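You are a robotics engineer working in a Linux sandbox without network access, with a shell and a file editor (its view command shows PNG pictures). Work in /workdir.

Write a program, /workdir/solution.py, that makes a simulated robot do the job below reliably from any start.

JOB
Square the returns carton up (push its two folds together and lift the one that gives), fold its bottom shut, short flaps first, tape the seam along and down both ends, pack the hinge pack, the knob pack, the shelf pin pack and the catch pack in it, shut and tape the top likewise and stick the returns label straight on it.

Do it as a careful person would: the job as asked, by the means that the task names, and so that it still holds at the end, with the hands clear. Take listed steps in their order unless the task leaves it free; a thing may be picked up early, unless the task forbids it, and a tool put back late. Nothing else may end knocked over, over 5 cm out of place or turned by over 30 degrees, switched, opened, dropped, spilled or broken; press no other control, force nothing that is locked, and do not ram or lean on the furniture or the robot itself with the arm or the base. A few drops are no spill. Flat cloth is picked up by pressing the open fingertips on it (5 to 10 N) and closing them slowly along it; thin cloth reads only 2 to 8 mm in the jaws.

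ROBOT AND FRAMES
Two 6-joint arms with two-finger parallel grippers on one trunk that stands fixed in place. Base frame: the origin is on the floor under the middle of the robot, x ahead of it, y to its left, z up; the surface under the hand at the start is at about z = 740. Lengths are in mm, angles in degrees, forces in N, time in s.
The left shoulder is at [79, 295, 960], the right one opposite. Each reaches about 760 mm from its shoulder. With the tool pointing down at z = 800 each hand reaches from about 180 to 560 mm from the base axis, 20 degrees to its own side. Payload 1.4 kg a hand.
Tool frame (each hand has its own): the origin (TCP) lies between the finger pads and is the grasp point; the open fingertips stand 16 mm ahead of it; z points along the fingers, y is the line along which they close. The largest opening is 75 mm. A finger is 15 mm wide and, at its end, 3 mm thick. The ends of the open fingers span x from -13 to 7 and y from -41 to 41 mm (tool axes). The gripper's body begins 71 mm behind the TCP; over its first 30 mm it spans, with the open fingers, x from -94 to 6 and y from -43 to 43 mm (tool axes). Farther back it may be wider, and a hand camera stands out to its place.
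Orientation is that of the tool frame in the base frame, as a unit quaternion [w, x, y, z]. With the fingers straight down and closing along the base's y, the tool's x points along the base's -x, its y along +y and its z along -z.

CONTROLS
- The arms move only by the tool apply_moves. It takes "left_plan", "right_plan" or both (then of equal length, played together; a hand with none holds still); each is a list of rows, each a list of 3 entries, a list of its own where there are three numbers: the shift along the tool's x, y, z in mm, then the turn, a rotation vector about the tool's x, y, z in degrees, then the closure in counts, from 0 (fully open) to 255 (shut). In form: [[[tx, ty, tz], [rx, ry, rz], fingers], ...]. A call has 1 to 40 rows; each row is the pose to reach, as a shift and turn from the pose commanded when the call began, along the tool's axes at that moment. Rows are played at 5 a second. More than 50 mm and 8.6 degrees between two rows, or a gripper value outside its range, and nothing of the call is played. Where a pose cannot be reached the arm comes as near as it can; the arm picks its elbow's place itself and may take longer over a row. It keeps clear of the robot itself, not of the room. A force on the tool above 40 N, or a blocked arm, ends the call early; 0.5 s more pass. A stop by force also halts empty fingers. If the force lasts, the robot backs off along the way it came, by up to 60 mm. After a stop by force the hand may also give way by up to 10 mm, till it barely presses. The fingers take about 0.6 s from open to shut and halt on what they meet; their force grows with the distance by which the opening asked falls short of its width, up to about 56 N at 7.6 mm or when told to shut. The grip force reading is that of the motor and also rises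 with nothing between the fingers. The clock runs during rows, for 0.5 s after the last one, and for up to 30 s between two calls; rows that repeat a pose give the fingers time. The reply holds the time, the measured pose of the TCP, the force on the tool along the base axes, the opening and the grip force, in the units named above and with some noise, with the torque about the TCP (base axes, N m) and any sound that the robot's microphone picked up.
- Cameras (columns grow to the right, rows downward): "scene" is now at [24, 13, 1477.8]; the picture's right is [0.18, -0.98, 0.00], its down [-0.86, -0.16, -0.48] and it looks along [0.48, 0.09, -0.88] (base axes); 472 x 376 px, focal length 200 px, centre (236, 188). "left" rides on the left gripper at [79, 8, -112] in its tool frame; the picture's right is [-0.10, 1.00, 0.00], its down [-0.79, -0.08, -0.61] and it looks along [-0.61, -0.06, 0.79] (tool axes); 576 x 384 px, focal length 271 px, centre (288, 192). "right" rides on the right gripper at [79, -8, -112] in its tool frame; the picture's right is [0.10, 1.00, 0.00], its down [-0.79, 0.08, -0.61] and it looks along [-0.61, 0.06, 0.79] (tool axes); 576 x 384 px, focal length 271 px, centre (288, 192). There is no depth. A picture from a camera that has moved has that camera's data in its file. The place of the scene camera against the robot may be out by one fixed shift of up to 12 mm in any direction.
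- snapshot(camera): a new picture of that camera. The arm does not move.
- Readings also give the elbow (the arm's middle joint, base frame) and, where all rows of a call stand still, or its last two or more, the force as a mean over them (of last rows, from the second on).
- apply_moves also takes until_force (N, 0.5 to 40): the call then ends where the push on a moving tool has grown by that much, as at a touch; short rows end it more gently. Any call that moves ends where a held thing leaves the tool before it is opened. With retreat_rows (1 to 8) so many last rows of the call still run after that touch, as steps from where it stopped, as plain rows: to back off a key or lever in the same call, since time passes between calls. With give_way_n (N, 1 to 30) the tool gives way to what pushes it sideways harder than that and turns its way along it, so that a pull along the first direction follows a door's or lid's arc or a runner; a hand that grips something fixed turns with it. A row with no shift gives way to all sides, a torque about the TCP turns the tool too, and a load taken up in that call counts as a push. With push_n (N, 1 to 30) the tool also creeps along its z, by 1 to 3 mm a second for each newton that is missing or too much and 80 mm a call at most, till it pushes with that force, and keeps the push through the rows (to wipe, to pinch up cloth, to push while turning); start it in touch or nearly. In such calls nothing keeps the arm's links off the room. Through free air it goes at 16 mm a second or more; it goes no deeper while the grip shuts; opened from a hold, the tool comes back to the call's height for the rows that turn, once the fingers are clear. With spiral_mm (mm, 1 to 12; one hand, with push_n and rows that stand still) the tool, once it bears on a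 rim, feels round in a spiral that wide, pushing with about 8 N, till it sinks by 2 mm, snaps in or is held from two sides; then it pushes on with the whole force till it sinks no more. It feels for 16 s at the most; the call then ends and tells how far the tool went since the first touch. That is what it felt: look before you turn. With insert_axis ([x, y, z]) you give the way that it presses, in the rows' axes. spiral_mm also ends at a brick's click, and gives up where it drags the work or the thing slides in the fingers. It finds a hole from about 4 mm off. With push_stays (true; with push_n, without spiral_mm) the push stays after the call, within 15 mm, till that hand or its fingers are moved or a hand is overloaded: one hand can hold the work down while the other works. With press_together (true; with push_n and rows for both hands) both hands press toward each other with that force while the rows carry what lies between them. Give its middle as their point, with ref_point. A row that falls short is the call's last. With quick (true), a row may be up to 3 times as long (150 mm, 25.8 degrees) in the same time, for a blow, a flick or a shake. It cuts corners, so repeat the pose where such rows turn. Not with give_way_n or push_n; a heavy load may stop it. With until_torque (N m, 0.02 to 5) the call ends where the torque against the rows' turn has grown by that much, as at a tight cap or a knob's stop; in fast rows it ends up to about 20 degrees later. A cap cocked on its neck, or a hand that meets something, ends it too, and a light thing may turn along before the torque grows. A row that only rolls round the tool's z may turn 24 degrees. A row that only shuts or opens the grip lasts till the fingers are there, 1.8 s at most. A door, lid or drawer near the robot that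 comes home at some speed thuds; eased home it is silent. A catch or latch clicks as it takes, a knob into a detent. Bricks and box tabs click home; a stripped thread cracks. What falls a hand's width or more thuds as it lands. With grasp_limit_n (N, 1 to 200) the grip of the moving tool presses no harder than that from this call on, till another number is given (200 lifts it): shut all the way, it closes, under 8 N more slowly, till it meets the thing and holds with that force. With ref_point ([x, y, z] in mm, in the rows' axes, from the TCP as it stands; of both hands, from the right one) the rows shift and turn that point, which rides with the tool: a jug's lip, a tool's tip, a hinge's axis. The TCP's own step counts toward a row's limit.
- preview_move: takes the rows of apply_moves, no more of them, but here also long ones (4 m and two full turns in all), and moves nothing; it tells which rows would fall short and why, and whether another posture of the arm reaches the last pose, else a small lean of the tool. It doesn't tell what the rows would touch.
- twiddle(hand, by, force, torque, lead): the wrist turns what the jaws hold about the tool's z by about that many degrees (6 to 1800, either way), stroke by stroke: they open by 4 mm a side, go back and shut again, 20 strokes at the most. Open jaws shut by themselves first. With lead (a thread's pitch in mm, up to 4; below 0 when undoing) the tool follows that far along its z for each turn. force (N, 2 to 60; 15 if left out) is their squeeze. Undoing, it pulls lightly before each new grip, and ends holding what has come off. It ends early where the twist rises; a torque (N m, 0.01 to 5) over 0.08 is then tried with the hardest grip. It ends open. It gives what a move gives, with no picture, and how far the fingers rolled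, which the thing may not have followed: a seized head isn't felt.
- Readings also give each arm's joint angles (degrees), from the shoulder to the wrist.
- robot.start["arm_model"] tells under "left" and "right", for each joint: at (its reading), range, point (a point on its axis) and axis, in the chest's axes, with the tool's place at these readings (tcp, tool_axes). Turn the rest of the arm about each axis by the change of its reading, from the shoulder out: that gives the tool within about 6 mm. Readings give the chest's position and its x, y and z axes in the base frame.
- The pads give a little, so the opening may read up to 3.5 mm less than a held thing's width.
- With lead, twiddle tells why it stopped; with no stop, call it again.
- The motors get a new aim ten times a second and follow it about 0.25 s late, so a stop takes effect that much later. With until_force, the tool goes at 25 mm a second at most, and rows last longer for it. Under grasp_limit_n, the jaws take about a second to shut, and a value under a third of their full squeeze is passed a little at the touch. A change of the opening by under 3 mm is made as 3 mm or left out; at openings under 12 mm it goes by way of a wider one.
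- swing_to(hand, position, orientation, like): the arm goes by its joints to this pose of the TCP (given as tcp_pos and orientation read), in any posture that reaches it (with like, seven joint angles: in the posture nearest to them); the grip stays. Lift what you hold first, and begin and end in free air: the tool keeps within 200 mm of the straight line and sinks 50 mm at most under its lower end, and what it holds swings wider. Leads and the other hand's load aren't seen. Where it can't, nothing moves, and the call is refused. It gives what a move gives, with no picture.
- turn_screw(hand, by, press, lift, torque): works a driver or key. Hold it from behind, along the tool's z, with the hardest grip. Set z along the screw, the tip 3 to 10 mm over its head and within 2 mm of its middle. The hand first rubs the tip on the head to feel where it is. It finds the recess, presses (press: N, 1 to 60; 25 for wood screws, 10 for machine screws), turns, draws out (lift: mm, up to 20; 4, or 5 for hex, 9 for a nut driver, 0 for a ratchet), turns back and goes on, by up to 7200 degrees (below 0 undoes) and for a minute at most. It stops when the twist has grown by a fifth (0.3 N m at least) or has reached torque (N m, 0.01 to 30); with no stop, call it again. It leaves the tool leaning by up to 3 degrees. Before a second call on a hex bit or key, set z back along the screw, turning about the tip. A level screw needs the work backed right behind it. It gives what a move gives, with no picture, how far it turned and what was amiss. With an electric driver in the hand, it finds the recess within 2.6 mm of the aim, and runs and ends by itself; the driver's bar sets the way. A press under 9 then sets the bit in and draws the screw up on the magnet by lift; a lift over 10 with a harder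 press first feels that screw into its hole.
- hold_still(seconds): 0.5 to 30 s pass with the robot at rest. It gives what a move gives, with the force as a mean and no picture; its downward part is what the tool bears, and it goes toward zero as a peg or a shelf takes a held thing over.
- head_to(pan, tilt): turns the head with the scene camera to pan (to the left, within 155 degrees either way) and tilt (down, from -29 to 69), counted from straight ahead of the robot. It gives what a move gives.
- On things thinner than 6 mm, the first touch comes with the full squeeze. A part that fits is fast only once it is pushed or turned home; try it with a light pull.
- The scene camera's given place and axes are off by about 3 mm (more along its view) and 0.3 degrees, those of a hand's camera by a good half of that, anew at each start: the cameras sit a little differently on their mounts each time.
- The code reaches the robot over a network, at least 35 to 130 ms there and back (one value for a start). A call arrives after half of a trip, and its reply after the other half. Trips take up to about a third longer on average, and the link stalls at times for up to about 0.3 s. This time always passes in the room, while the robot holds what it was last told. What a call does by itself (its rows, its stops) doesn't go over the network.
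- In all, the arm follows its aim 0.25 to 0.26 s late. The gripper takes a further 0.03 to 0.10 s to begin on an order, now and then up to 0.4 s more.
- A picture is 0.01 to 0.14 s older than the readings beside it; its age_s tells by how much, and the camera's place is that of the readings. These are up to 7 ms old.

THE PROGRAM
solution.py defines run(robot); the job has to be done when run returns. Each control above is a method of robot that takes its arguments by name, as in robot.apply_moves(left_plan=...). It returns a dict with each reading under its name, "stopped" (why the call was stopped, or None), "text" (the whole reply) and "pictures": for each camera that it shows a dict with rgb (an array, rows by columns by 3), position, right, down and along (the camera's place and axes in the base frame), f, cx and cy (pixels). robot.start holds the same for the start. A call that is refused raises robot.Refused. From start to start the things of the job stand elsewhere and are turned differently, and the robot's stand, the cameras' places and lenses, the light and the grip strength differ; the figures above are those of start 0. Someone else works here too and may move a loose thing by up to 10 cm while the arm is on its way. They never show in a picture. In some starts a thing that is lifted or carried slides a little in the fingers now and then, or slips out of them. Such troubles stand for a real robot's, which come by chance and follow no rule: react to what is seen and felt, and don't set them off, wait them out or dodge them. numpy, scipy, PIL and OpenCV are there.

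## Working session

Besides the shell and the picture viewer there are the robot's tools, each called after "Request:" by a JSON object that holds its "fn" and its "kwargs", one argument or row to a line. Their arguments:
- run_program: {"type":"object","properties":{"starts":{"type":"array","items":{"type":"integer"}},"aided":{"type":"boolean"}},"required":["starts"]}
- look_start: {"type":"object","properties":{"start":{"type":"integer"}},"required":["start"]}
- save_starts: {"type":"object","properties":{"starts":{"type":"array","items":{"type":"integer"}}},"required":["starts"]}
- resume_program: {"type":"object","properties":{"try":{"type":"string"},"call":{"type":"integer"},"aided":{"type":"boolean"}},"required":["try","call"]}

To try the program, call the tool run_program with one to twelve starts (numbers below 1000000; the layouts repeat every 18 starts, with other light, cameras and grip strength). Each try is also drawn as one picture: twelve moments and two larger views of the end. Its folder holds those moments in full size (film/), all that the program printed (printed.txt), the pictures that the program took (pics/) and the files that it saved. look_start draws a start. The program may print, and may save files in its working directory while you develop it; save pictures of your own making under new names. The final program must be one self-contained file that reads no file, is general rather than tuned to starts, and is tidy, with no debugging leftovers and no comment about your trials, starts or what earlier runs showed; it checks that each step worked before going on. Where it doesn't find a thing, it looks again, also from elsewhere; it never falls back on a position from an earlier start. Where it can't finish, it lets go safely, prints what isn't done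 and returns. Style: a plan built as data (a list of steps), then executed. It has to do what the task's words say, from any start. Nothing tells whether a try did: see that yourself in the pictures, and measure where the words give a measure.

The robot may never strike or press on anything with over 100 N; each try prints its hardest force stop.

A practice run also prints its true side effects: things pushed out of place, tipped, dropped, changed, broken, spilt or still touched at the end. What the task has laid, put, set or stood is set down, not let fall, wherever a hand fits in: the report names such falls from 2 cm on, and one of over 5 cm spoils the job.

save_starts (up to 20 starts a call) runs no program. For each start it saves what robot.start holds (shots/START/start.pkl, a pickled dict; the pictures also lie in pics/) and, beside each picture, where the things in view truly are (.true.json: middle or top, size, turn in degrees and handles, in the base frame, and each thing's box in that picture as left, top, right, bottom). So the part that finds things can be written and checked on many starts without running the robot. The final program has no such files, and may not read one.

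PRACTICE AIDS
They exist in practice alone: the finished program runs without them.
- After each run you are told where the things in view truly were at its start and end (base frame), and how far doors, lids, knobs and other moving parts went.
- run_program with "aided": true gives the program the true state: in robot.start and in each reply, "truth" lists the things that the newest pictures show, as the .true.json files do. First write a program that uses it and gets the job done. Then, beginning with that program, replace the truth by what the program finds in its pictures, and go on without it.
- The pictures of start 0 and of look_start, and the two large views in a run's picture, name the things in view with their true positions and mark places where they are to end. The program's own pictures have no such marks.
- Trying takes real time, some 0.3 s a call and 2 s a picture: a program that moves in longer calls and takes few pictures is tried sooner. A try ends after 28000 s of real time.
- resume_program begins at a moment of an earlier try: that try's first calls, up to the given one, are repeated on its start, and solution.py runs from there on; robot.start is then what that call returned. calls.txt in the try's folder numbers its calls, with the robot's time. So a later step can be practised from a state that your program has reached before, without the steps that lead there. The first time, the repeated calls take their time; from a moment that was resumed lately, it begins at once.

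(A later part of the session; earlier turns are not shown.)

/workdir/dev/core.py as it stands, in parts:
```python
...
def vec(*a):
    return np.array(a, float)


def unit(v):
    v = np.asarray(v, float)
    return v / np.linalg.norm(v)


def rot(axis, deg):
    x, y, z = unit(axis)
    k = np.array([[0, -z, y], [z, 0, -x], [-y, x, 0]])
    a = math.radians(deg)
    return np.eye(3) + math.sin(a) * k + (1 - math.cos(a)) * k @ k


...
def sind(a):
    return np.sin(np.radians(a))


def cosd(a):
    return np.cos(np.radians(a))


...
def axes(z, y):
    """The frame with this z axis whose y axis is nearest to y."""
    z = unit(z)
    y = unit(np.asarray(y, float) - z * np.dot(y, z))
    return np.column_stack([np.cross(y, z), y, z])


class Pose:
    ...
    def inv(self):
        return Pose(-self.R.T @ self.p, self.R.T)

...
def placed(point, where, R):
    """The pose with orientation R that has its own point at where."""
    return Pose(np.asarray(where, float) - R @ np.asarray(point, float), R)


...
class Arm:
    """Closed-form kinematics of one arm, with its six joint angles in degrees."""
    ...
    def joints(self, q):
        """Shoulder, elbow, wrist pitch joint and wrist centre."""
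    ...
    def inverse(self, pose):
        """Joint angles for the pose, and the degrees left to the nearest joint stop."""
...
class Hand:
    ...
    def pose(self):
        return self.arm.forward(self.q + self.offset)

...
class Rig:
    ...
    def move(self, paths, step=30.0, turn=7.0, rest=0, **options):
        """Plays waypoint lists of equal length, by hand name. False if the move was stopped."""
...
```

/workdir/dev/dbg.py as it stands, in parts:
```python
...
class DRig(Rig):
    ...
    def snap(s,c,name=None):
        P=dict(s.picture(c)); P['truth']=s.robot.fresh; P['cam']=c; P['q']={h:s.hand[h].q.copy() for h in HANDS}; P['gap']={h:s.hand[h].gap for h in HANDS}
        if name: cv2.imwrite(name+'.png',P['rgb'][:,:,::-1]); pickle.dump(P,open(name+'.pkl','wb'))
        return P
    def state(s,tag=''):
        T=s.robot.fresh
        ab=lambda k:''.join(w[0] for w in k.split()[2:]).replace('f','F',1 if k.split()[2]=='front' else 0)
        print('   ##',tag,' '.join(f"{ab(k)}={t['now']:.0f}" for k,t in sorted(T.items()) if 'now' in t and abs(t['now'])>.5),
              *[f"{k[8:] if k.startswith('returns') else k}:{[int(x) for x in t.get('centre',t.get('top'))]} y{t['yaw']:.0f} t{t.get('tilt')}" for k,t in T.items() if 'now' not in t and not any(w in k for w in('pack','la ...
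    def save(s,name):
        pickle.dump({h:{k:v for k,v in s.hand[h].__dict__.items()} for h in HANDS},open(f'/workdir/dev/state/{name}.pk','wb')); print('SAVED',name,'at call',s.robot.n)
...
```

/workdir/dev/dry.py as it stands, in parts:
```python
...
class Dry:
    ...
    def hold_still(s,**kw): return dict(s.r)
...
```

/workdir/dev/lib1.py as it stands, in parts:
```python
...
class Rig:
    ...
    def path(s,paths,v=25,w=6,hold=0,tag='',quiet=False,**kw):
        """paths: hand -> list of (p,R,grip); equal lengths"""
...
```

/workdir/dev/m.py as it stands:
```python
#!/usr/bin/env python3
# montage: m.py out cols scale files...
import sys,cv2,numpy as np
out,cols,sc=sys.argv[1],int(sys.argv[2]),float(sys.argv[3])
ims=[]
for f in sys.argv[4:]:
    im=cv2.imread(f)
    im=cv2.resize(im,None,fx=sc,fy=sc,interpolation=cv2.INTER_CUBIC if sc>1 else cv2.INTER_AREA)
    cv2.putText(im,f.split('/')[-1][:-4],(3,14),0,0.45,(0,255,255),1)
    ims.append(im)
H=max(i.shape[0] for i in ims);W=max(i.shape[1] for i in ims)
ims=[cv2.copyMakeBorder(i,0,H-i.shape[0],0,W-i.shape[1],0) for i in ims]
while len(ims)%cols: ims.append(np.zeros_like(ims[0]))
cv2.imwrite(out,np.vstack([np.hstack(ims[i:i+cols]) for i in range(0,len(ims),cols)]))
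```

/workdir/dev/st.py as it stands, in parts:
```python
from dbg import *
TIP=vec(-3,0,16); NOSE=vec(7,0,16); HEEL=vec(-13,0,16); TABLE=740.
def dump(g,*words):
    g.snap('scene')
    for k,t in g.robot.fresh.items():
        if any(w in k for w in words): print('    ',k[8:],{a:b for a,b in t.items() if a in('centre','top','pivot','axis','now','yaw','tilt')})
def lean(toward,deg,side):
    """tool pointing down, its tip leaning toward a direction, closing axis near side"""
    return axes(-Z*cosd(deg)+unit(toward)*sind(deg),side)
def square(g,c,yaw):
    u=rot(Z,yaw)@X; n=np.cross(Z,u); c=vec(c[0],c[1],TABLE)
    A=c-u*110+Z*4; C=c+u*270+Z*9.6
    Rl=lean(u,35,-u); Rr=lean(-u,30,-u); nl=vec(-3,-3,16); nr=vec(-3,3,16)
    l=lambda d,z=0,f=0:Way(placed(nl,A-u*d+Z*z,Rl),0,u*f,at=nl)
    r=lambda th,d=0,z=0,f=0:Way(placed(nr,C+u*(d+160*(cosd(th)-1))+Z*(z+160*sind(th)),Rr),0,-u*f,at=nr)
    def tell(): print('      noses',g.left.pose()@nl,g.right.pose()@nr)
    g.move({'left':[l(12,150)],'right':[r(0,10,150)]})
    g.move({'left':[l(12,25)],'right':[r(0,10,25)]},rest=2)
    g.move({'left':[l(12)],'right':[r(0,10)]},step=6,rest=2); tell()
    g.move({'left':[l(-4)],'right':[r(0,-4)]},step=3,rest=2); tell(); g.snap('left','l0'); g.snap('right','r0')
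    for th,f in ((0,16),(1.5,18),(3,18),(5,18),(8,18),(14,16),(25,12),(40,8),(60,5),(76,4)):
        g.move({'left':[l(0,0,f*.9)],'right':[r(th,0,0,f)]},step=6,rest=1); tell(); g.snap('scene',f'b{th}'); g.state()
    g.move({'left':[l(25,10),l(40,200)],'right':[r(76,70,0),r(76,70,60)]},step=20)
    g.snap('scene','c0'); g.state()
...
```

Request:
{"fn": "resume_program", "kwargs": {
  "try": "013_start5",
  "call": 24,
  "aided": true
}}

```text
start 5: the program ran to its end; ended at 148 s after 58 calls; force stops 0; side effects: returns is still touched; returns right is still touched; returns back is still touched; returns left is still touched; rc catches is still touched; picture: runs/014_start5/film.png
truly, at the start (base frame, mm): returns carton middle [393.0, -97.0, 742.0], turned -90.0 degrees; hinge pack middle [292.0, 218.0, 760.0], turned 31.0 degrees; returns carton inside top [346.0, -97.0, 823.0], turned -90.0 degrees; knob pack middle [344.0, 339.0, 759.0], turned 170.0 degrees; shelf pin pack middle [500.0, 291.0, 755.0], turned 85.0 degrees; catch pack middle [422.0, 123.0, 757.0], turned 173.0 degrees; returns label middle [558.0, 144.0, 815.0], turned -94.0 degrees; returns carton left bottom flap middle [304.0, -67.0, 748.0], turned to 0.0 degrees (shut 90.0, open 0.0); returns carton front bottom flap middle [300.0, -97.0, 742.0], turned to 0.0 degrees (shut 90.0, open 0.0); returns carton left wall middle [394.0, -67.0, 748.0], turned to 2.0 degrees (shut 90.0, open 0.0); returns carton back bottom flap middle [299.0, -257.0, 751.0], turned to 0.0 degrees (shut 90.0, open 0.0); returns carton back wall middle [393.0, -257.0, 751.0], turned to 178.0 degrees (shut 90.0, open 0.0); returns carton left top flap middle [483.0, -67.0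, 748.0], turned to 0.0 degrees (shut 90.0, open 0.0); returns carton front top flap middle [487.0, -97.0, 742.0], turned to 0.0 degrees (shut 90.0, open 0.0); returns carton back top flap middle [487.0, -257.0, 751.0], turned to 0.0 degrees (shut 90.0, open 0.0); label feeder middle [583.0, 142.0, 777.0], turned -94.0 degrees
truly, at the end (base frame, mm): returns carton middle [390.0, -83.0, 747.0], turned -91.0 degrees; hinge pack middle [292.0, 218.0, 760.0], turned 31.0 degrees; returns carton inside top [343.0, -86.0, 828.0], turned -91.0 degrees; knob pack middle [344.0, 339.0, 759.0], turned 170.0 degrees; shelf pin pack middle [500.0, 291.0, 755.0], turned 85.0 degrees; catch pack middle [422.0, 104.0, 757.0], turned 174.0 degrees; returns label middle [558.0, 144.0, 815.0], turned -94.0 degrees; returns carton left wall middle [391.0, -21.0, 818.0], turned to 54.6 degrees (shut 90.0, open 0.0); returns carton right wall middle [388.0, -244.0, 806.0], turned to 54.6 degrees (shut 90.0, open 0.0); returns carton left bottom flap middle [301.0, -20.0, 818.0], turned to 0.0 degrees (shut 90.0, open 0.0); returns carton back wall middle [388.0, -182.0, 877.0], turned to 125.4 degrees (shut 90.0, open 0.0); returns carton right bottom flap middle [298.0, -243.0, 806.0], turned to -0.0 degrees (shut 90.0, open 0.0); returns carton left top flap middle [481.0, -22.0, 818.0], turned to 0.0 degrees (shut 90.0, open 0.0); returns carton back bottom flap middle [295.0, -180.0, 877.0], turned to 0.0 degrees (shut 90.0, open 0.0); returns carton front bottom flap middle [296.0, -82.0, 747.0], turned to 0.1 degrees (shut 90.0, open 0.0); returns carton back top flap middle [482.0, -183.0, 877.0], turned to 0.0 degrees (shut 90.0, open 0.0)
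truly, parts that move: returns carton left bottom flap turns from 90 (shut) to 0 (open) degrees: 0 at the start, 0 to 0 on the way, 0 at the end; returns carton front bottom flap turns from 90 (shut) to 0 (open) degrees: 0 at the start, 0 to 0.1 on the way, 0.1 at the end; returns carton left wall turns from 90 (shut) to 0 (open) degrees: 2 at the start, 2 to 111.6 on the way, 54.6 at the end; returns carton back bottom flap turns from 90 (shut) to 0 (open) degrees: 0 at the start, 0 to 0 on the way, 0 at the end; returns carton back wall turns from 90 (shut) to 0 (open) degrees: 178 at the start, 68.4 to 178 on the way, 125.4 at the end; returns carton left top flap turns from 90 (shut) to 0 (open) degrees: 0 at the start, 0 to 0 on the way, 0 at the end; returns carton front top flap turns from 90 (shut) to 0 (open) degrees: 0 at the start, 0 to 0.1 on the way, 0.1 at the end; returns carton back top flap turns from 90 (shut) to 0 (open) degrees: 0 at the start, 0 to 0 on the way, 0 at the end
```

```bash
cd /workdir; ./lg
```

```text
/workdir/runs/014_start5
60 0 58.6 13.8 13.7 [ 2.2 -6.1  5.7] [-0.1  2.6  0.7]
   ##  bw=166 lw=14 carton:[392, -79, 743] y-91 t1 red tape gun:[398, -488, 769] y-16 t0
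75 0 72.2 14.3 14.3 [ 1.3 -5.1  6.1] [-1.   5.1  3.3]
   ##  bw=166 lw=14 carton:[393, -80, 744] y-91 t1 red tape gun:[398, -488, 769] y-16 t0
75 6 74.6 14.0 14.0 [ 2.8 -5.5  7. ] [-1.2  5.5  4.3]
   ##  bw=166 lw=14 carton:[392, -81, 744] y-91 t1 red tape gun:[398, -488, 769] y-16 t0
85 0 85.9 24.2 24.1 [ 3.2 -3.5  4.6] [-1.1  4.4  3.1]
   ##  bw=156 lw=24 carton:[392, -81, 744] y-91 t1 red tape gun:[398, -488, 769] y-16 t0
92 0 92.0 32.6 32.4 [-3.3 -2.2  0.5] [-1.1  2.7  0.4]
   ##  bw=148 lw=32 carton:[392, -82, 745] y-91 t2
92 6 93.0 31.8 31.7 [ 3.1 -2.1  3. ] [-1.1  2.7  1.3]
   ##  bw=148 lw=32 carton:[392, -82, 745] y-91 t2
100 0 101.4 40.2 40.0 [ 3.7 -1.9  3.2] [-0.2  2.5  0.9]
   ##  bw=140 lw=40 carton:[391, -82, 745] y-91 t2
106 0 107.5 46.9 46.6 [-0.5 -1.4  1.2] [ 0.1  1.3 -0.2]
   ##  bw=133 lw=47 carton:[390, -83, 745] y-91 t2
112 0 111.6 55.2 54.7 [-0.2 -1.3  2.3] [-1.   1.8  1.3]
   ##  bw=125 lw=55 carton:[390, -83, 746] y-91 t2
```

```bash
cd /workdir; tail -3 runs/014_start5/calls.txt; cat > solution.py <<'E'
import sys; sys.path.insert(0,'/workdir/dev')
from st import *
def run(robot):
    g=DRig(robot,5); g.verbose=False
    u=-Y
    def ang(): g.snap('scene'); return g.robot.truth['returns carton left wall']['now']
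    L,R=g.left,g.right
    g.go('right',R.pose()+vec(0,-12,-12),R.pose()+vec(0,-35,-25),step=5); g.go('right',R.pose()+vec(0,-40,20),step=8,rest=2)
    print('free',ang()); g.state()
    g.go('left',L.pose()+vec(0,10,60),L.pose()+vec(0,90,260))
    print('free',ang()); g.state()
    Rr=lean(-u,25,-u)
    for top in (125,140,155):
        c=vec(*g.robot.truth['returns carton']['centre']); c[2]=TABLE; th0=ang()
        r=lambda th,z,f=0:Way(placed(TIP,c+u*(70+160*cosd(th))+Z*(8+z+160*sind(th)),Rr),4,-Z*f,TIP)
        g.go('right',R.pose()+Z*80,r(th0,50),r(th0,12),rest=2); g.go('right',r(th0,0),r(th0,0,7),step=5,rest=2); print('on',ang(),R.force)
        for a,b in ((th0,90),(90,top)):
            g.go('right',*[r(t,0,7) for t in np.linspace(a,b,9)],step=10,rest=2); print(b,ang(),R.force); g.state()
        g.go('right',*[r(t,0,7) for t in np.linspace(top,top-45,9)],step=10,rest=2); print('back',ang(),R.force)
        g.go('right',r(top-45,0),r(top-45,50),step=5,rest=2); a=ang(); robot.hold_still(seconds=5); print('free',a,ang()); g.state()
    robot.head_to(pan=150,tilt=-20)
E
```

```text
80 145.1 s hold_still
81 145.2 s snapshot
82 148.1 s head_to
```

Request:
{"fn": "resume_program", "kwargs": {
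  "try": "014_start5",
  "call": 80,
  "aided": true
}}

```text
start 5: the program ran to its end; ended at 247 s after 48 calls; force stops 0; side effects: none; picture: runs/015_start5/film.png
truly, at the start (base frame, mm): returns carton middle [393.0, -97.0, 742.0], turned -90.0 degrees; hinge pack middle [292.0, 218.0, 760.0], turned 31.0 degrees; returns carton inside top [346.0, -97.0, 823.0], turned -90.0 degrees; knob pack middle [344.0, 339.0, 759.0], turned 170.0 degrees; shelf pin pack middle [500.0, 291.0, 755.0], turned 85.0 degrees; catch pack middle [422.0, 123.0, 757.0], turned 173.0 degrees; returns label middle [558.0, 144.0, 815.0], turned -94.0 degrees; returns carton left bottom flap middle [304.0, -67.0, 748.0], turned to 0.0 degrees (shut 90.0, open 0.0); returns carton front bottom flap middle [300.0, -97.0, 742.0], turned to 0.0 degrees (shut 90.0, open 0.0); returns carton left wall middle [394.0, -67.0, 748.0], turned to 2.0 degrees (shut 90.0, open 0.0); returns carton back bottom flap middle [299.0, -257.0, 751.0], turned to 0.0 degrees (shut 90.0, open 0.0); returns carton back wall middle [393.0, -257.0, 751.0], turned to 178.0 degrees (shut 90.0, open 0.0); returns carton left top flap middle [483.0, -67.0, 748.0], turned to 0.0 degrees (shut 90.0, open 0.0); returns carton front top flap middle [487.0, -97.0, 742.0], turned to 0.0 degrees (shut 90.0, open 0.0); returns carton back top flap middle [487.0, -257.0, 751.0], turned to 0.0 degrees (shut 90.0, open 0.0); label feeder middle [583.0, 142.0, 777.0], turned -94.0 degrees
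truly, at the end (base frame, mm): returns carton middle [390.0, -83.0, 742.0], turned -90.0 degrees; hinge pack middle [292.0, 218.0, 760.0], turned 31.0 degrees; returns carton inside top [342.0, -83.0, 823.0], turned -90.0 degrees; knob pack middle [344.0, 339.0, 759.0], turned 170.0 degrees; shelf pin pack middle [500.0, 291.0, 755.0], turned 85.0 degrees; catch pack middle [423.0, 105.0, 757.0], turned 174.0 degrees; returns label middle [558.0, 144.0, 815.0], turned -94.0 degrees; returns carton back wall middle [389.0, -220.0, 829.0], turned to 148.8 degrees (shut 90.0, open 0.0); returns carton left wall middle [390.0, -41.0, 787.0], turned to 31.2 degrees (shut 90.0, open 0.0); returns carton back bottom flap middle [295.0, -219.0, 829.0], turned to 0.0 degrees (shut 90.0, open 0.0); returns carton left bottom flap middle [300.0, -40.0, 787.0], turned to 0.1 degrees (shut 90.0, open 0.0); returns carton back top flap middle [482.0, -221.0, 829.0], turned to 0.0 degrees (shut 90.0, open 0.0); returns carton left top flap middle [480.0, -41.0, 787.0], turned to 0.0 degrees (shut 90.0, open 0.0); returns carton front bottom flap middle [296.0, -83.0, 742.0], turned to 0.1 degrees (shut 90.0, open 0.0); returns carton front top flap middle [483.0, -84.0, 742.0], turned to 0.0 degrees (shut 90.0, open 0.0); label feeder middle [583.0, 142.0, 777.0], turned -94.0 degrees
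truly, parts that move: returns carton left bottom flap turns from 90 (shut) to 0 (open) degrees: 0 at the start, 0 to 0.1 on the way, 0.1 at the end; returns carton front bottom flap turns from 90 (shut) to 0 (open) degrees: 0 at the start, 0 to 0.1 on the way, 0.1 at the end; returns carton left wall turns from 90 (shut) to 0 (open) degrees: 2 at the start, 2 to 111.6 on the way, 31.2 at the end; returns carton back bottom flap turns from 90 (shut) to 0 (open) degrees: 0 at the start, 0 to 0 on the way, 0 at the end; returns carton back wall turns from 90 (shut) to 0 (open) degrees: 178 at the start, 68.4 to 178 on the way, 148.8 at the end; returns carton left top flap turns from 90 (shut) to 0 (open) degrees: 0 at the start, 0 to 0 on the way, 0 at the end; returns carton front top flap turns from 90 (shut) to 0 (open) degrees: 0 at the start, 0 to 0 on the way, 0 at the end; returns carton back top flap turns from 90 (shut) to 0 (open) degrees: 0 at the start, 0 to 0 on the way, 0 at the end
```

```bash
cd /workdir; ./lg
```

```text
/workdir/runs/015_start5
free 38.7
   ##  bw=141 lw=39 rw=39 carton:[390, -85, 746] y-90 t2 red tape gun:[398, -488, 769] y-16 t0
free 39.7
   ##  bw=140 lw=40 rw=40 carton:[390, -85, 742] y-90 t0 red tape gun:[398, -488, 769] y-16 t0
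on 36.1 [-0.3  0.   1.7]
90 36.0 [ 0.  -0.4 -2.1]
   ##  bw=144 lw=36 rw=36 carton:[390, -84, 742] y-91 t0
125 36.0 [-3.3 -2.   0.5]
   ##  bw=144 lw=36 rw=36 carton:[390, -84, 742] y-91 t0
back 36.0 [ 3.4  0.7 -0.7]
free 36.0 36.0
   ##  bw=144 lw=36 rw=36 carton:[390, -84, 742] y-91 t0
  !! room right -0.3
on 33.0 [-2.6  0.9  1.7]
90 32.9 [-0.2 -0.3 -1.5]
   ##  bw=147 lw=33 rw=33 carton:[390, -84, 742] y-91 t0
140 32.9 [-3.3 -1.3  0.3]
   ##  bw=147 lw=33 rw=33 carton:[390, -84, 742] y-91 t0
back 32.9 [ 4.1  1.1 -1.2]
free 32.9 32.9
   ##  bw=147 lw=33 rw=33 carton:[390, -84, 742] y-91 t0
on 29.8 [-3.6  0.6  1. ]
90 31.2 [-0.7 -0.6 -0.6]
   ##  bw=149 lw=31 rw=31 carton:[390, -83, 742] y-90 t0
155 31.2 [-2.9 -2.1  1.5]
   ##  bw=149 lw=31 rw=31 carton:[390, -83, 742] y-90 t0
back 31.2 [-0.7  0.4 -1.6]
free 31.2 31.2
   ##  bw=149 lw=31 rw=31 carton:[390, -83, 742] y-90 t0
```

```bash
cd /workdir; cat > dev/shape.py <<'E'
from core import *

TABLE = 740.0
TIP = vec(-1, 0, 16)


def line(a, b, count):
    return np.linspace(np.array(a, float), np.array(b, float), count)


def finger_outline():
    """Points on the edges of one finger, whose pad lies in the plane y = 0."""
    levels = [(16, -8, 7, 3), (0, -25, 8, 7), (-20, -45, 9, 14), (-35, -66, 10, 22), (-48, -95, 10, 30),
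              (-66, -95, 10, 30)]
    points = []
    for a, b in zip(levels, levels[1:]):
        for z, back, front, thick in line(a, b, 3)[:2]:
            for x in np.linspace(back, front, 2 + int((front - back) / 25)):
                points += [(x, 0, z, 0), (x, thick, z, 0)]
    return np.array(points)


FINGER = finger_outline()
BODY = np.array([(x, y, -78, 8) for x in np.linspace(-86, -2, 5) for y in np.linspace(-37, 37, 5)]
                + [(-44, 0, z, 30) for z in (-105, -125, -145, -166)] + [(-82, 0, -98, 14)]
                + [(x, 0, -123, 5) for x in (0, 15, 30, 45, 60)], float)


def outline(arm, pose, gap):
    """Balls (x, y, z, radius) that cover the hand and the arm with the tool at this pose."""
    finger = FINGER + (0, gap / 2, 0, 0)
    tool = np.vstack([finger, finger * (1, -1, 1, 1), BODY, [(82, -8 * arm.side, -120, 17)]])
    tool[:, :3] = pose @ tool[:, :3]
    shoulder, elbow, wrist, centre = arm.joints(arm.inverse(pose)[0])
    back = unit(np.cross(centre - wrist, np.cross(Z, (centre - arm.base) * (1, 1, 0))))
    links = [line((*shoulder, 45), (*elbow, 45), 7), line((*elbow, 45), (*wrist, 35), 8),
             line((*(wrist + 30 * back), 38), (*(centre + 65 * back), 38), 3), [(*(centre + 35 * back), 32)]]
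    return np.vstack([tool, *links])


class Block:
    """An oriented box."""

    def __init__(self, pose, size):
        self.pose, self.half = pose, np.array(size, float) / 2

    def clearance(self, balls):
        d = np.abs(self.pose.inv() @ balls[:, :3]) - self.half
        return (np.linalg.norm(np.maximum(d, 0), axis=1) + np.minimum(d.max(axis=1), 0) - balls[:, 3]).min()


def apart(a, b):
    return (np.linalg.norm(a[:, None, :3] - b[None, :, :3], axis=2) - a[:, 3:] - b[:, 3]).min()


PLATE = Block(Pose((36, 0, 888)), (228, 794, 16))
TABLE_TOP = Block(Pose((600, 0, TABLE - 50)), (900, 2000, 100))


def flap(frame, end, side, angle, short):
    """The frame of a flap: origin mid-hinge on its outer face, x out along it, z its outward normal.

    frame: the carton's middle (x along the seam, z toward the top); end: 1 top, -1 bottom."""
    out = (X if short else Y) * side
    along = Z * end * cosd(angle) - out * sind(angle)
    normal = out * cosd(angle) + Z * end * sind(angle)
    hinge = out * (112 if short else 82) + Z * end * (49 if short else 53)
    return frame @ Pose(hinge + 2 * normal, np.column_stack([along, np.cross(normal, along), normal]))


def flap_block(frame, end, side, angle, short):
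    length, width = (82, 150) if short else (80, 216)
    return Block(flap(frame, end, side, angle, short) @ Pose((length / 2, 0, -2)), (length, width, 4))


def walls(frame):
    return ([Block(frame @ Pose((0, 82 * s, 0)), (228, 4, 106)) for s in (1, -1)]
            + [Block(frame @ Pose((112 * s, 0, 0)), (4, 168, 96)) for s in (1, -1)])
E
cat > dev/srch2.py <<'E'
import os; os.environ['DRY']='1'
import sys; sys.path.insert(0,'/workdir/dev')
from dbg import *; from shape import *
import itertools
u=-Y; K=Pose((392,-90,824),np.column_stack([u,-Z,X]))
A=Arm('left')
for a in (0,30,60,90,110,130):
    res=[]
    F=flap(K,-1,-1,a,True)
    obs=walls(K)+[flap_block(K,-1,s,0,False) for s in(1,-1)]+[PLATE,TABLE_TOP]
    for az,el,roll,w in itertools.product(range(-90,30,15),(15,25,35,45),range(0,360,30),(0,-25,25)):
        z=rot(Z,az)@rot(Y,el)@X; R=axes(z,np.cross(Z,z))@rot(Z,roll)
        P=placed(TIP,F@vec(60,w,3),R); q,room=A.inverse(P)
        if room<8: continue
        B=outline(A,P,0); c=min(o.clearance(B) for o in obs); own=flap_block(K,-1,-1,a,True).clearance(B[np.linalg.norm(B[:,:3]-P@TIP,axis=1)>15])
        res.append((round(min(c,own*3,room)),az,el,roll,w,round(c),round(own),round(room)))
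    res.sort(reverse=True); print(a,F@vec(60,25,3),res[:4])
E
python3 dev/srch2.py
```

```text
0 [283.  27. 849.] [(19, -75, 45, 270, 25, 19, 7, 32), (19, -75, 35, 240, 25, 19, 9, 21), (19, -75, 35, 240, 0, 19, 9, 20), (19, -75, 35, 240, -25, 19, 9, 20)]
30 [288.5  -3.7 849. ] [(19, -75, 45, 240, -25, 19, 7, 29), (19, -75, 35, 240, 0, 19, 7, 24), (19, -75, 35, 240, -25, 19, 7, 24), (19, -75, 25, 240, 0, 19, 7, 21)]
60 [308.7 -27.5 849. ] [(13, -60, 35, 90, -25, 13, 6, 22), (9, -75, 35, 90, -25, 13, 3, 12), (8, -75, 25, 90, 0, 8, 5, 16), (7, -45, 25, 300, -25, 9, 2, 13)]
90 [338. -38. 849.] [(10, 15, 25, 90, -25, 10, 4, 23), (10, 0, 35, 90, -25, 10, 7, 37), (9, -45, 35, 90, -25, 11, 3, 31), (8, -30, 35, 90, -25, 8, 6, 39)]
110 [358.8 -36.1 849. ] [(13, 15, 15, 120, 0, 13, 13, 13), (10, 15, 25, 150, 0, 10, 13, 23), (10, 15, 15, 90, -25, 10, 11, 13), (10, 0, 25, 90, -25, 10, 11, 29)]
130 [377.7 -27.2 849. ] [(4, -15, 25, 120, 0, 4, 2, 26), (3, 15, 15, 180, 25, 3, 12, 9), (3, 15, 15, 150, 25, 3, 12, 14), (3, -15, 25, 90, -25, 3, 2, 43)]
```

```bash
cd /workdir; cat > solution.py <<'E'
import sys; sys.path.insert(0,'/workdir/dev')
from st import *
from shape import *
def run(robot):
    g=DRig(robot,5)
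    u=-Y; c=vec(392,-91,TABLE)
    A=c-u*110+Z*4; D=c+u*110+Z*4
    nl=vec(-3,-3,16); nr=vec(-3,3,16); Rr=lean(-u,30,-u)
    def r(th,push): return Way(placed(nr,D+160*(u*cosd(th)+Z*sind(th)),Rr),0,push,at=nr)
    def look(n=None): g.snap('scene',n); g.state()
    g.move({'left':[Way(placed(nl,A,lean(u,35,-u)),0,u*2,nl)]*3,'right':[r(t,-u*3) for t in (70,80,88)]},step=8,rest=2); look()
    g.go('right',r(88,-u*2.5-Z*8),step=8,rest=2); look('a0')
    K=Pose(c+Z*84,np.column_stack([u,-Z,X]))
    def f(a,lift=2):
        z=rot(Z,-68+max(a,0)*.45)@rot(Y,35-max(0,a-90)*.3)@X; R=axes(z,np.cross(Z,z))@rot(Z,90)
        return Way(placed(TIP,flap(K,-1,-1,a,True)@vec(60,-20,lift),R),0,at=TIP)
    g.go('left',g.left.pose()+vec(0,25,70),f(0,45),rest=2); look('a1')
    for a0,a1 in ((0,45),(45,80),(80,100)):
        g.go('left',*[f(a) for a in np.linspace(a0,a1,5)],step=10,rest=2); look(f'f{a1}'); g.snap('left',f'l{a1}')
    g.go('left',f(90),f(70),f(45),f(20),step=10,rest=2); look('b0')
    g.go('left',*[f(a) for a in np.linspace(20,125,9)],step=10,rest=2); look('b1')
    g.go('left',f(100),f(90),f(70),f(45),f(20),step=10,rest=2); look('b2')
    g.save('br')
    g.go('right',r(88,-u*2.5),g.right.pose()+vec(0,-40,20),step=5,rest=2); look('b3'); dump(g,'carton')
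    robot.head_to(pan=150,tilt=-20)
E
```

```text
(no output)
```

Request:
{"fn": "resume_program", "kwargs": {
  "try": "013_start5",
  "call": 24,
  "aided": true
}}

```text
start 5: the program ran to its end; ended at 61 s after 25 calls; force stops 0; side effects: none; picture: runs/016_start5/film.png
truly, at the start (base frame, mm): returns carton middle [393.0, -97.0, 742.0], turned -90.0 degrees; hinge pack middle [292.0, 218.0, 760.0], turned 31.0 degrees; returns carton inside top [346.0, -97.0, 823.0], turned -90.0 degrees; knob pack middle [344.0, 339.0, 759.0], turned 170.0 degrees; shelf pin pack middle [500.0, 291.0, 755.0], turned 85.0 degrees; catch pack middle [422.0, 123.0, 757.0], turned 173.0 degrees; returns label middle [558.0, 144.0, 815.0], turned -94.0 degrees; returns carton left bottom flap middle [304.0, -67.0, 748.0], turned to 0.0 degrees (shut 90.0, open 0.0); returns carton front bottom flap middle [300.0, -97.0, 742.0], turned to 0.0 degrees (shut 90.0, open 0.0); returns carton left wall middle [394.0, -67.0, 748.0], turned to 2.0 degrees (shut 90.0, open 0.0); returns carton back bottom flap middle [299.0, -257.0, 751.0], turned to 0.0 degrees (shut 90.0, open 0.0); returns carton back wall middle [393.0, -257.0, 751.0], turned to 178.0 degrees (shut 90.0, open 0.0); returns carton left top flap middle [483.0, -67.0, 748.0], turned to 0.0 degrees (shut 90.0, open 0.0); returns carton front top flap middle [487.0, -97.0, 742.0], turned to 0.0 degrees (shut 90.0, open 0.0); returns carton back top flap middle [487.0, -257.0, 751.0], turned to 0.0 degrees (shut 90.0, open 0.0); label feeder middle [583.0, 142.0, 777.0], turned -94.0 degrees
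truly, at the end (base frame, mm): hinge pack middle [292.0, 218.0, 760.0], turned 31.0 degrees; returns carton inside top [301.0, -52.0, 823.0], turned -79.0 degrees; knob pack middle [344.0, 339.0, 759.0], turned 170.0 degrees; shelf pin pack middle [500.0, 291.0, 755.0], turned 85.0 degrees; catch pack middle [422.0, 123.0, 757.0], turned 174.0 degrees; returns label middle [558.0, 144.0, 815.0], turned -94.0 degrees; returns carton left bottom flap middle [251.0, -19.0, 785.0], turned to 0.0 degrees (shut 90.0, open 0.0); returns carton left wall middle [339.0, -2.0, 785.0], turned to 29.5 degrees (shut 90.0, open 0.0); returns carton back wall middle [373.0, -180.0, 824.0], turned to 150.5 degrees (shut 90.0, open 0.0); returns carton left top flap middle [428.0, 14.0, 785.0], turned to 0.2 degrees (shut 90.0, open 0.0); returns carton right wall middle [381.0, -220.0, 781.0], turned to 29.5 degrees (shut 90.0, open 0.0); returns carton back bottom flap middle [281.0, -197.0, 824.0], turned to 0.2 degrees (shut 90.0, open 0.0); returns carton back top flap middle [465.0, -162.0, 824.0], turned to 0.1 degrees (shut 90.0, open 0.0); returns carton right bottom flap middle [292.0, -237.0, 781.0], turned to 0.0 degrees (shut 90.0, open 0.0); returns carton right top flap middle [469.0, -203.0, 781.0], turned to -0.0 degrees (shut 90.0, open 0.0); red tape gun middle [398.0, -488.0, 769.0], turned -16.0 degrees
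truly, parts that move: returns carton left bottom flap turns from 90 (shut) to 0 (open) degrees: 0 at the start, 0 to 0 on the way, 0 at the end; returns carton front bottom flap turns from 90 (shut) to 0 (open) degrees: 0 at the start, 0 to 1.2 on the way, 1.2 at the end; returns carton left wall turns from 90 (shut) to 0 (open) degrees: 2 at the start, 2 to 88.8 on the way, 29.5 at the end; returns carton back bottom flap turns from 90 (shut) to 0 (open) degrees: 0 at the start, 0 to 0.2 on the way, 0.2 at the end; returns carton back wall turns from 90 (shut) to 0 (open) degrees: 178 at the start, 91.2 to 178 on the way, 150.5 at the end; returns carton left top flap turns from 90 (shut) to 0 (open) degrees: 0 at the start, 0 to 0.2 on the way, 0.2 at the end; returns carton front top flap turns from 90 (shut) to 0 (open) degrees: 0 at the start, 0 to 0 on the way, 0 at the end; returns carton back top flap turns from 90 (shut) to 0 (open) degrees: 0 at the start, 0 to 0.1 on the way, 0.1 at the end
```

```bash
cd /workdir; ./lg; d=$(ls -d runs/*|tail -1); python3 dev/m.py v/a.png 4 0.8 $d/{a1,f80,f100,b3,l45,l80,l100}.png
```

```text
/workdir/runs/016_start5
[1] l p=389 28 754 e=0 -3 -1|-0 0 0 F=3 1 -4 g=0/39 q=24 47 102 17 58 31
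[1] r p=389 -211 923 e=0 6 7|2 1 -1 F=4 -2 1 g=0/42 q=0 25 93 64 56 2
   ##  bw=91 lw=89 rw=89 carton:[392, -88, 746] y-91 t1
[3] r p=390 -215 919 e=1 2 3|1 1 -1 F=-3 -0 -0 g=0/42 q=0 25 94 64 58 2
   ##  bw=91 lw=89 rw=89 carton:[391, -89, 744] y-91 t1
[5] l p=288 76 814 e=1 -3 -0|-2 -1 0 F=0 -0 2 g=0/39 q=42 17 172 -59 71 -92
    TEXT ["left hand out of reach, approached as far as the arm can: row 26 (row 26: the arm would meet the robot's body; short by 2.0 mm and 3.0 degrees)"] 
   ##  bw=143 lw=37 rw=37 carton:[345, -42, 742] y-79 t0
[7] l p=288 74 815 e=3 0 1|-2 -1 0 F=1 -2 3 g=0/39 q=41 18 172 -60 70 -93
    TEXT ["left hand out of reach, approached as far as the arm can: row 1 (row 1: the arm would meet the robot's body; short by 9.0 mm and 3.0 degrees)"] 
   ##  bw=143 Fbf=1 lw=37 rw=37 carton:[345, -42, 742] y-79 t0
[10] l p=288 74 815 e=2 0 1|-2 -1 -0 F=2 1 2 g=0/40 q=42 18 172 -60 70 -93
    TEXT ["left hand out of reach, approached as far as the arm can: row 1 (row 1: the arm would meet the robot's body; short by 6.0 mm and 2.0 degrees)"] 
   ##  bw=143 Fbf=1 lw=37 rw=37 carton:[345, -42, 742] y-79 t0
[13] l p=335 -37 820 e=-2 -4 7|-2 -1 -2 F=0 2 0 g=0/39 q=67 34 133 -36 125 -62
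   ##  bw=150 Fbf=1 lw=30 rw=30 carton:[347, -43, 742] y-79 t0
[16] l p=294 -9 816 e=0 3 3|-2 -1 1 F=1 -1 -3 g=0/39 q=66 27 153 -52 107 -76
    TEXT ["left hand out of reach, approached as far as the arm can: row 8 (row 8: the arm would meet the robot's body; short by 6.0 mm and 2.0 degrees)"] 
   ##  bw=150 Fbf=1 lw=30 rw=30 carton:[347, -43, 742] y-79 t0
[18] l p=293 -11 817 e=-0 1 3|-2 -1 0 F=0 -1 -2 g=0/39 q=66 27 153 -52 106 -76
    TEXT ["left hand out of reach, approached as far as the arm can: row 1 (row 1: the arm would meet the robot's body; short by 7.0 mm and 3.0 degrees)"] 
   ##  bw=150 Fbf=1 lw=30 rw=30 carton:[347, -43, 742] y-79 t0
[20] l p=292 -7 819 e=1 2 6|-2 -1 0 F=2 -2 -3 g=0/39 q=65 26 154 -53 105 -78
    TEXT ["left hand out of reach, approached as far as the arm can: row 15 (row 15: the arm would meet the robot's body; short by 9.0 mm and 4.0 degrees)"] 
   ##  bw=150 Fbf=1 lw=30 rw=30 carton:[347, -43, 742] y-79 t0
SAVED br at call 21
[22] r p=392 -250 945 e=2 7 8|2 0 -1 F=-2 0 -0 g=0/43 q=-6 25 88 73 56 -4
   ##  bw=150 Fbf=1 lw=30 rw=30 carton:[347, -43, 742] y-79 t0
     carton {'centre': [347.0, -43.0, 742.0], 'yaw': -79.0, 'tilt': 0}
     carton inside {'top': [301.0, -52.0, 823.0], 'yaw': -79.0}
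     carton left bottom flap {'centre': [251.0, -19.0, 785.0], 'axis': [0.16, -0.86, 0.49], 'pivot': [291.0, -11.0, 785.0], 'now': 0.0}
     carton left wall {'centre': [339.0, -2.0, 785.0], 'axis': [-0.98, -0.19, 0.0], 'pivot': [352.0, -71.0, 823.0], 'now': 29.5}
     carton front bottom flap {'centre': [255.0, -60.0, 743.0], 'axis': [-0.19, 0.98, 0.0], 'pivot': [295.0, -53.0, 742.0], 'now': 1.2}
     carton back wall {'centre': [373.0, -180.0, 824.0], 'axis': [-0.98, -0.19, 0.0], 'pivot': [393.0, -288.0, 822.0], 'now': 150.5}
     carton left top flap {'centre': [428.0, 14.0, 785.0], 'axis': [-0.16, 0.86, -0.49], 'pivot': [388.0, 7.0, 785.0], 'now': 0.2}
     carton right wall {'centre': [381.0, -220.0, 781.0], 'axis': [-0.98, -0.19, 0.0], 'pivot': [368.0, -151.0, 743.0], 'now': 29.5}
     carton back bottom flap {'centre': [281.0, -197.0, 824.0], 'axis': [0.19, -0.98, 0.0], 'pivot': [321.0, -189.0, 824.0], 'now': 0.2}
     carton back top flap {'centre': [465.0, -162.0, 824.0], 'axis': [-0.19, 0.98, 0.0], 'pivot': [425.0, -170.0, 824.0], 'now': 0.1}
     carton right bottom flap {'centre': [292.0, -237.0, 781.0], 'axis': [-0.16, 0.86, -0.49], 'pivot': [332.0, -229.0, 781.0], 'now': 0.0}
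```

```bash
cd /workdir; python3 - <<'E'
s=open('dev/st.py').read()
i=s.index('def square')
s=s[:i].replace("TIP=vec(-3,0,16); ","from shape import *\n")+'''def drag(g,c,yaw,c2,yaw2):
    """two fingertips press the flat carton and slide it"""
    F0=Pose((c[0],c[1],TABLE),rot(Z,yaw)); F1=Pose((c2[0],c2[1],TABLE),rot(Z,yaw2))
    w=lambda F,z,f=0:Way(placed(TIP,F@vec(110,0,12+z),F.R@axes(-Z,-X)),75,-Z*f,TIP)
    g.go('right',w(F0,100),w(F0,15),rest=2); g.go('right',w(F0,0),w(F0,0,8),step=5,rest=1)
    g.go('right',w(F1,0,8),step=10,turn=3,rest=3); g.go('right',w(F1,0),w(F1,80),step=15)
def square(g,c,yaw):
    u=rot(Z,yaw)@X; n=np.cross(Z,u); c=vec(c[0],c[1],TABLE)
    A=c-u*110+Z*4; C=c+u*270+Z*9.6
    Rl=lean(u,35,-u); nl=vec(-1,-3,16); nr=vec(-1,-15,16)
    l=lambda d,z=0,f=0:Way(placed(nl,A-u*d+Z*z,Rl),0,u*f,at=nl)
    def r(th,d=0,z=0,f=0,down=0):
        R=lean(-u,np.interp(th,(20,88),(30,10)),-u)
        return Way(placed(nr,C+u*(d+160*(cosd(th+2)-1))+Z*(z-5.6+160*sind(th+2)),R),30,-u*f-Z*down,at=nr)
    def tell(n=None): print('      noses',g.left.pose()@nl,g.right.pose()@nr); g.snap('scene',n); g.state()
    g.move({'left':[l(12,150),l(12,25)],'right':[r(0,10,150),r(0,10,25)]},rest=2)
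    g.move({'left':[l(12),l(-4)],'right':[r(0,10),r(0,-4)]},step=4,rest=2)
    st=((0,16),(3,18),(8,18),(14,16),(25,12),(40,8),(55,5),(70,4),(80,3),(86,3))
    g.move({'left':[l(0,0,f*.9) for th,f in st[:4]],'right':[r(th,0,0,f) for th,f in st[:4]]},step=5,rest=1); tell()
    g.move({'left':[l(0,0,f*.9) for th,f in st[4:]],'right':[r(th,0,0,f) for th,f in st[4:]]},step=8,rest=1); tell()
    for z in (-3,-7):
        g.go('right',r(86,0,z,3,8),step=5,rest=2); tell('held')
    return r
'''
open('dev/st.py','w').write(s)
E
cat > solution.py <<'E'
import sys; sys.path.insert(0,'/workdir/dev')
from st import *
def run(robot):
    g=DRig(robot,5)
    def look(n=None): g.snap('scene',n); g.state()
    drag(g,(393,-97),-90,(450,-100),-90); look(); c=g.robot.truth['returns carton']
    r=square(g,c['centre'],c['yaw']); c=g.robot.truth['returns carton']; u=rot(Z,c['yaw'])@X
    K=Pose(vec(*c['centre'][:2],824),np.column_stack([u,-Z,np.cross(Z,u)]))
    def f(a,lift=2):
        z=rot(Z,-68+max(a,0)*.45)@rot(Y,35-max(0,a-90)*.3)@X; R=axes(z,np.cross(Z,z))@rot(Z,90)
        return Way(placed(TIP,flap(K,-1,-1,a,True)@vec(60,-20,lift),R),0,at=TIP)
    g.go('left',g.left.pose()+vec(0,25,70),f(0,35),rest=2); look('a1')
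    for a0,a1 in ((0,45),(45,80),(80,100)):
        g.go('left',*[f(a) for a in np.linspace(a0,a1,5)],step=10,rest=2); look(f'f{a1}'); g.snap('left',f'l{a1}')
    g.go('left',f(90),f(70),f(45),f(20),step=10,rest=2); look('b0')
    g.go('left',*[f(a) for a in np.linspace(20,125,9)],step=10,rest=2); look('b1')
    g.go('left',f(100),f(90),f(70),f(45),f(20),step=10,rest=2); look('b2')
    g.go('left',*[f(a) for a in np.linspace(20,100,9)],step=10,rest=2); look('b3')
    g.save('br')
    g.go('right',r(86,0,-4,3),r(80,5,0),r(76,20,10),r(76,30,50),step=5,rest=2); look('b4')
    g.go('left',f(90),f(70),f(45),f(20),step=10,rest=2); look('b5'); dump(g,'carton')
    robot.head_to(pan=150,tilt=-20)
E
```

```text
(no output)
```

Request:
{"fn": "run_program", "kwargs": {
  "starts": [5],
  "aided": true
}}

```text
start 5: the program ran to its end; ended at 79 s after 41 calls; force stops 1, the hardest at 42 N; side effects: none; picture: runs/017_start5/film.png
truly, at the start (base frame, mm): returns carton middle [393.0, -97.0, 742.0], turned -90.0 degrees; hinge pack middle [292.0, 218.0, 760.0], turned 31.0 degrees; returns carton inside top [346.0, -97.0, 823.0], turned -90.0 degrees; knob pack middle [344.0, 339.0, 759.0], turned 170.0 degrees; shelf pin pack middle [500.0, 291.0, 755.0], turned 85.0 degrees; catch pack middle [422.0, 123.0, 757.0], turned 173.0 degrees; returns label middle [558.0, 144.0, 815.0], turned -94.0 degrees; returns carton left bottom flap middle [304.0, -67.0, 748.0], turned to 0.0 degrees (shut 90.0, open 0.0); returns carton front bottom flap middle [300.0, -97.0, 742.0], turned to 0.0 degrees (shut 90.0, open 0.0); returns carton left wall middle [394.0, -67.0, 748.0], turned to 2.0 degrees (shut 90.0, open 0.0); returns carton back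 bottom flap middle [299.0, -257.0, 751.0], turned to 0.0 degrees (shut 90.0, open 0.0); returns carton back wall middle [393.0, -257.0, 751.0], turned to 178.0 degrees (shut 90.0, open 0.0); returns carton left top flap middle [483.0, -67.0, 748.0], turned to 0.0 degrees (shut 90.0, open 0.0); returns carton front top flap middle [487.0, -97.0, 742.0], turned to 0.0 degrees (shut 90.0, open 0.0); returns carton back top flap middle [487.0, -257.0, 751.0], turned to 0.0 degrees (shut 90.0, open 0.0); label feeder middle [583.0, 142.0, 777.0], turned -94.0 degrees
truly, at the end (base frame, mm): returns carton middle [438.0, -96.0, 742.0], turned -90.0 degrees; returns carton inside top [391.0, -96.0, 823.0], turned -90.0 degrees; shelf pin pack middle [500.0, 291.0, 755.0], turned 85.0 degrees; catch pack middle [422.0, 123.0, 757.0], turned 173.0 degrees; returns label middle [558.0, 144.0, 815.0], turned -94.0 degrees; returns carton left bottom flap middle [348.0, -65.0, 748.0], turned to 0.0 degrees (shut 90.0, open 0.0); returns carton front bottom flap middle [344.0, -95.0, 742.0], turned to 0.0 degrees (shut 90.0, open 0.0); returns carton left wall middle [438.0, -66.0, 748.0], turned to 2.0 degrees (shut 90.0, open 0.0); returns carton back wall middle [437.0, -256.0, 751.0], turned to 178.0 degrees (shut 90.0, open 0.0); returns carton back bottom flap middle [343.0, -255.0, 751.0], turned to 0.0 degrees (shut 90.0, open 0.0); returns carton back top flap middle [531.0, -256.0, 751.0], turned to 0.0 degrees (shut 90.0, open 0.0); returns carton left top flap middle [528.0, -66.0, 748.0], turned to 0.0 degrees (shut 90.0, open 0.0); returns carton front top flap middle [532.0, -96.0, 742.0], turned to 0.0 degrees (shut 90.0, open 0.0); label feeder middle [583.0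, 142.0, 777.0], turned -94.0 degrees; red tape gun middle [398.0, -488.0, 769.0], turned -16.0 degrees; carton leaflet middle [745.0, -219.0, 873.0], turned -85.0 degrees
truly, parts that move: returns carton left bottom flap turns from 90 (shut) to 0 (open) degrees: 0 at the start, 0 to 0 on the way, 0 at the end; returns carton front bottom flap turns from 90 (shut) to 0 (open) degrees: 0 at the start, 0 to 0 on the way, 0 at the end; returns carton left wall turns from 90 (shut) to 0 (open) degrees: 2 at the start, 2 to 2 on the way, 2 at the end; returns carton back bottom flap turns from 90 (shut) to 0 (open) degrees: 0 at the start, 0 to 0 on the way, 0 at the end; returns carton back wall turns from 90 (shut) to 0 (open) degrees: 178 at the start, 178 to 178 on the way, 178 at the end; returns carton left top flap turns from 90 (shut) to 0 (open) degrees: 0 at the start, 0 to 0 on the way, 0 at the end; returns carton front top flap turns from 90 (shut) to 0 (open) degrees: 0 at the start, 0 to 0 on the way, 0 at the end; returns carton back top flap turns from 90 (shut) to 0 (open) degrees: 0 at the start, 0 to 0 on the way, 0 at the end
```

```bash
cd /workdir; ./lg; d=$(ls -d runs/*|tail -1); python3 dev/m.py v/a.png 4 0.8 $d/{a1,f80,f100,b5,l45,l80,l100}.png
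```

```text
/workdir/runs/017_start5
[1] r p=392 -207 782 e=-0 -0 -1|-0 -0 -1 F=-2 -1 0 g=75/0 q=14 37 102 42 89 16
[2] r p=392 -208 767 e=0 -1 -1|-0 0 -0 F=2 -0 6 g=75/0 q=14 40 102 40 89 16
[3] r p=447 -208 766 e=-2 2 -2|-0 0 -1 F=-4 1 4 g=75/0 q=12 50 84 48 88 14
[4] r p=451 -210 846 e=2 0 -2|0 -0 -1 F=-0 0 -1 g=75/0 q=12 43 76 62 88 14
   ##  bw=178 lw=2 carton:[438, -96, 742] y-90 t0
[6] l p=438 39 783 e=1 2 3|1 -0 -0 F=-0 0 1 g=0/43 q=21 50 87 32 58 27
[6] r p=437 -372 799 e=0 -2 3|-0 0 -0 F=-0 1 2 g=30/0 q=-20 53 74 66 61 -21
[7] l p=436 38 781 e=-1 -0 11|-0 0 -0 F=2 -0 6 g=0/2 q=21 50 87 31 57 27
[7] r p=436 -372 774 e=-1 -1 -0|-0 0 -1 F=-1 0 -1 g=30/0 q=-20 56 76 62 61 -21
    TEXT [] stopped in row 9 (left hand): the force on the tool passed its limit at 42 N (the readings are from after the 
[8] l p=430 -3 787 e=-7 -28 31|-7 1 -2 F=-4 1 2 g=0/0 q=24 52 86 26 50 30
[8] r p=435 -313 825 e=-2 41 16|10 3 -3 F=0 -0 -1 g=30/0 q=-16 51 77 68 50 -16
      noses [429.9 -15.7 777. ] [ 434.3 -314.6  803.3]
   ##  bw=178 lw=2 carton:[438, -96, 742] y-90 t0 red tape gun:[398, -488, 769] y-16 t0
[10] l p=432 20 772 e=-5 -6 16|-2 1 -0 F=-0 -1 1 g=0/0 q=22 53 87 28 55 29
[10] r p=438 -190 924 e=1 10 1|2 0 -0 F=-4 -0 -0 g=30/0 q=10 36 72 72 76 11
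      noses [432.7   7.7 760.9] [ 439.3 -200.8  904.8]
   ##  bw=178 lw=2 carton:[438, -96, 742] y-90 t0
[12] r p=438 -192 918 e=1 8 -2|2 1 -0 F=-0 -0 1 g=30/0 q=10 36 72 72 76 11
      noses [432.7   7.7 760.9] [ 438.9 -203.5  898.7]
   ##  bw=178 lw=2 carton:[438, -96, 742] y-90 t0
[14] r p=439 -192 914 e=2 8 -2|2 1 -0 F=-1 0 1 g=30/0 q=10 36 72 72 76 11
      noses [432.7   7.7 760.9] [ 439.9 -203.3  895.1]
   ##  bw=178 lw=2 carton:[438, -96, 742] y-90 t0
[17] l p=321 70 824 e=-4 4 11|1 2 0 F=0 -1 3 g=0/0 q=34 15 164 -44 63 -108
   ##  bw=178 lw=2 carton:[438, -96, 742] y-90 t0
[19] l p=332 -13 829 e=-4 1 16|-1 1 -1 F=-1 2 1 g=0/0 q=57 24 148 -44 96 -83
   ##  bw=178 lw=2 carton:[438, -96, 742] y-90 t0
[22] l p=361 -35 829 e=-4 -0 15|-1 1 -1 F=-0 2 2 g=0/0 q=60 30 134 -32 111 -71
   ##  bw=178 lw=2 carton:[438, -96, 742] y-90 t0
[25] l p=377 -35 824 e=-6 2 11|1 1 -1 F=-1 2 1 g=0/0 q=61 35 127 -29 120 -66
   ##  bw=178 lw=2 carton:[438, -96, 742] y-90 t0
[28] l p=321 15 824 e=-4 4 11|0 2 0 F=0 -1 -2 g=0/0 q=50 20 156 -47 83 -92
   ##  bw=178 lw=2 carton:[438, -96, 742] y-90 t0
[30] l p=399 -30 821 e=-7 2 11|1 1 -1 F=-2 1 2 g=0/0 q=61 42 121 -34 132 -63
   ##  bw=178 lw=2 carton:[438, -96, 742] y-90 t0
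[32] l p=320 14 821 e=-5 3 8|1 2 1 F=1 -2 -3 g=0/0 q=50 21 156 -48 83 -92
   ##  bw=178 lw=2 carton:[438, -96, 742] y-90 t0
[34] l p=377 -36 823 e=-6 2 11|1 1 -1 F=-2 2 2 g=0/0 q=61 35 127 -29 120 -66
   ##  bw=178 lw=2 carton:[438, -96, 742] y-90 t0
SAVED br at call 35
[36] r p=439 -258 970 e=2 1 0|-1 0 -1 F=-5 -1 -2 g=30/0 q=1 35 62 85 76 3
   ##  bw=178 lw=2 carton:[438, -96, 742] y-90 t0 red tape gun:[398, -488, 769] y-16 t0
[38] l p=321 16 825 e=-4 5 12|1 2 0 F=1 -1 -2 g=0/0 q=50 19 156 -46 83 -92
   ##  bw=178 lw=2 carton:[438, -96, 742] y-90 t0 red tape gun:[398, -488, 769] y-16 t0
     carton {'centre': [438.0, -96.0, 742.0], 'yaw': -90.0, 'tilt': 0}
     carton inside {'top': [391.0, -96.0, 823.0], 'yaw': -90.0}
     carton left bottom flap {'centre': [348.0, -65.0, 748.0], 'axis': [0.0, -1.0, 0.03], 'pivot': [389.0, -66.0, 748.0], 'now': 0.0}
     carton front bottom flap {'centre': [344.0, -95.0, 742.0], 'axis': [0.0, 1.0, 0.0], 'pivot': [385.0, -96.0, 742.0], 'now': 0.0}
     carton left wall {'centre': [438.0, -66.0, 748.0], 'axis': [-1.0, 0.0, 0.0], 'pivot': [438.0, -146.0, 749.0], 'now': 2.0}
     carton back wall {'centre': [437.0, -256.0, 751.0], 'axis': [-1.0, 0.0, 0.0], 'pivot': [437.0, -366.0, 749.0], 'now': 178.0}
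     carton back bottom flap {'centre': [343.0, -255.0, 751.0], 'axis': [0.0, -1.0, 0.0], 'pivot': [384.0, -255.0, 751.0], 'now': 0.0}
     carton back top flap {'centre': [531.0, -256.0, 751.0], 'axis': [0.0, 1.0, 0.0], 'pivot': [490.0, -256.0, 751.0], 'now': 0.0}
     carton left top flap {'centre': [528.0, -66.0, 748.0], 'axis': [0.0, 1.0, -0.03], 'pivot': [487.0, -66.0, 748.0], 'now': 0.0}
     carton front top flap {'centre': [532.0, -96.0, 742.0], 'axis': [0.0, -1.0, 0.0], 'pivot': [491.0, -96.0, 742.0], 'now': 0.0}
```

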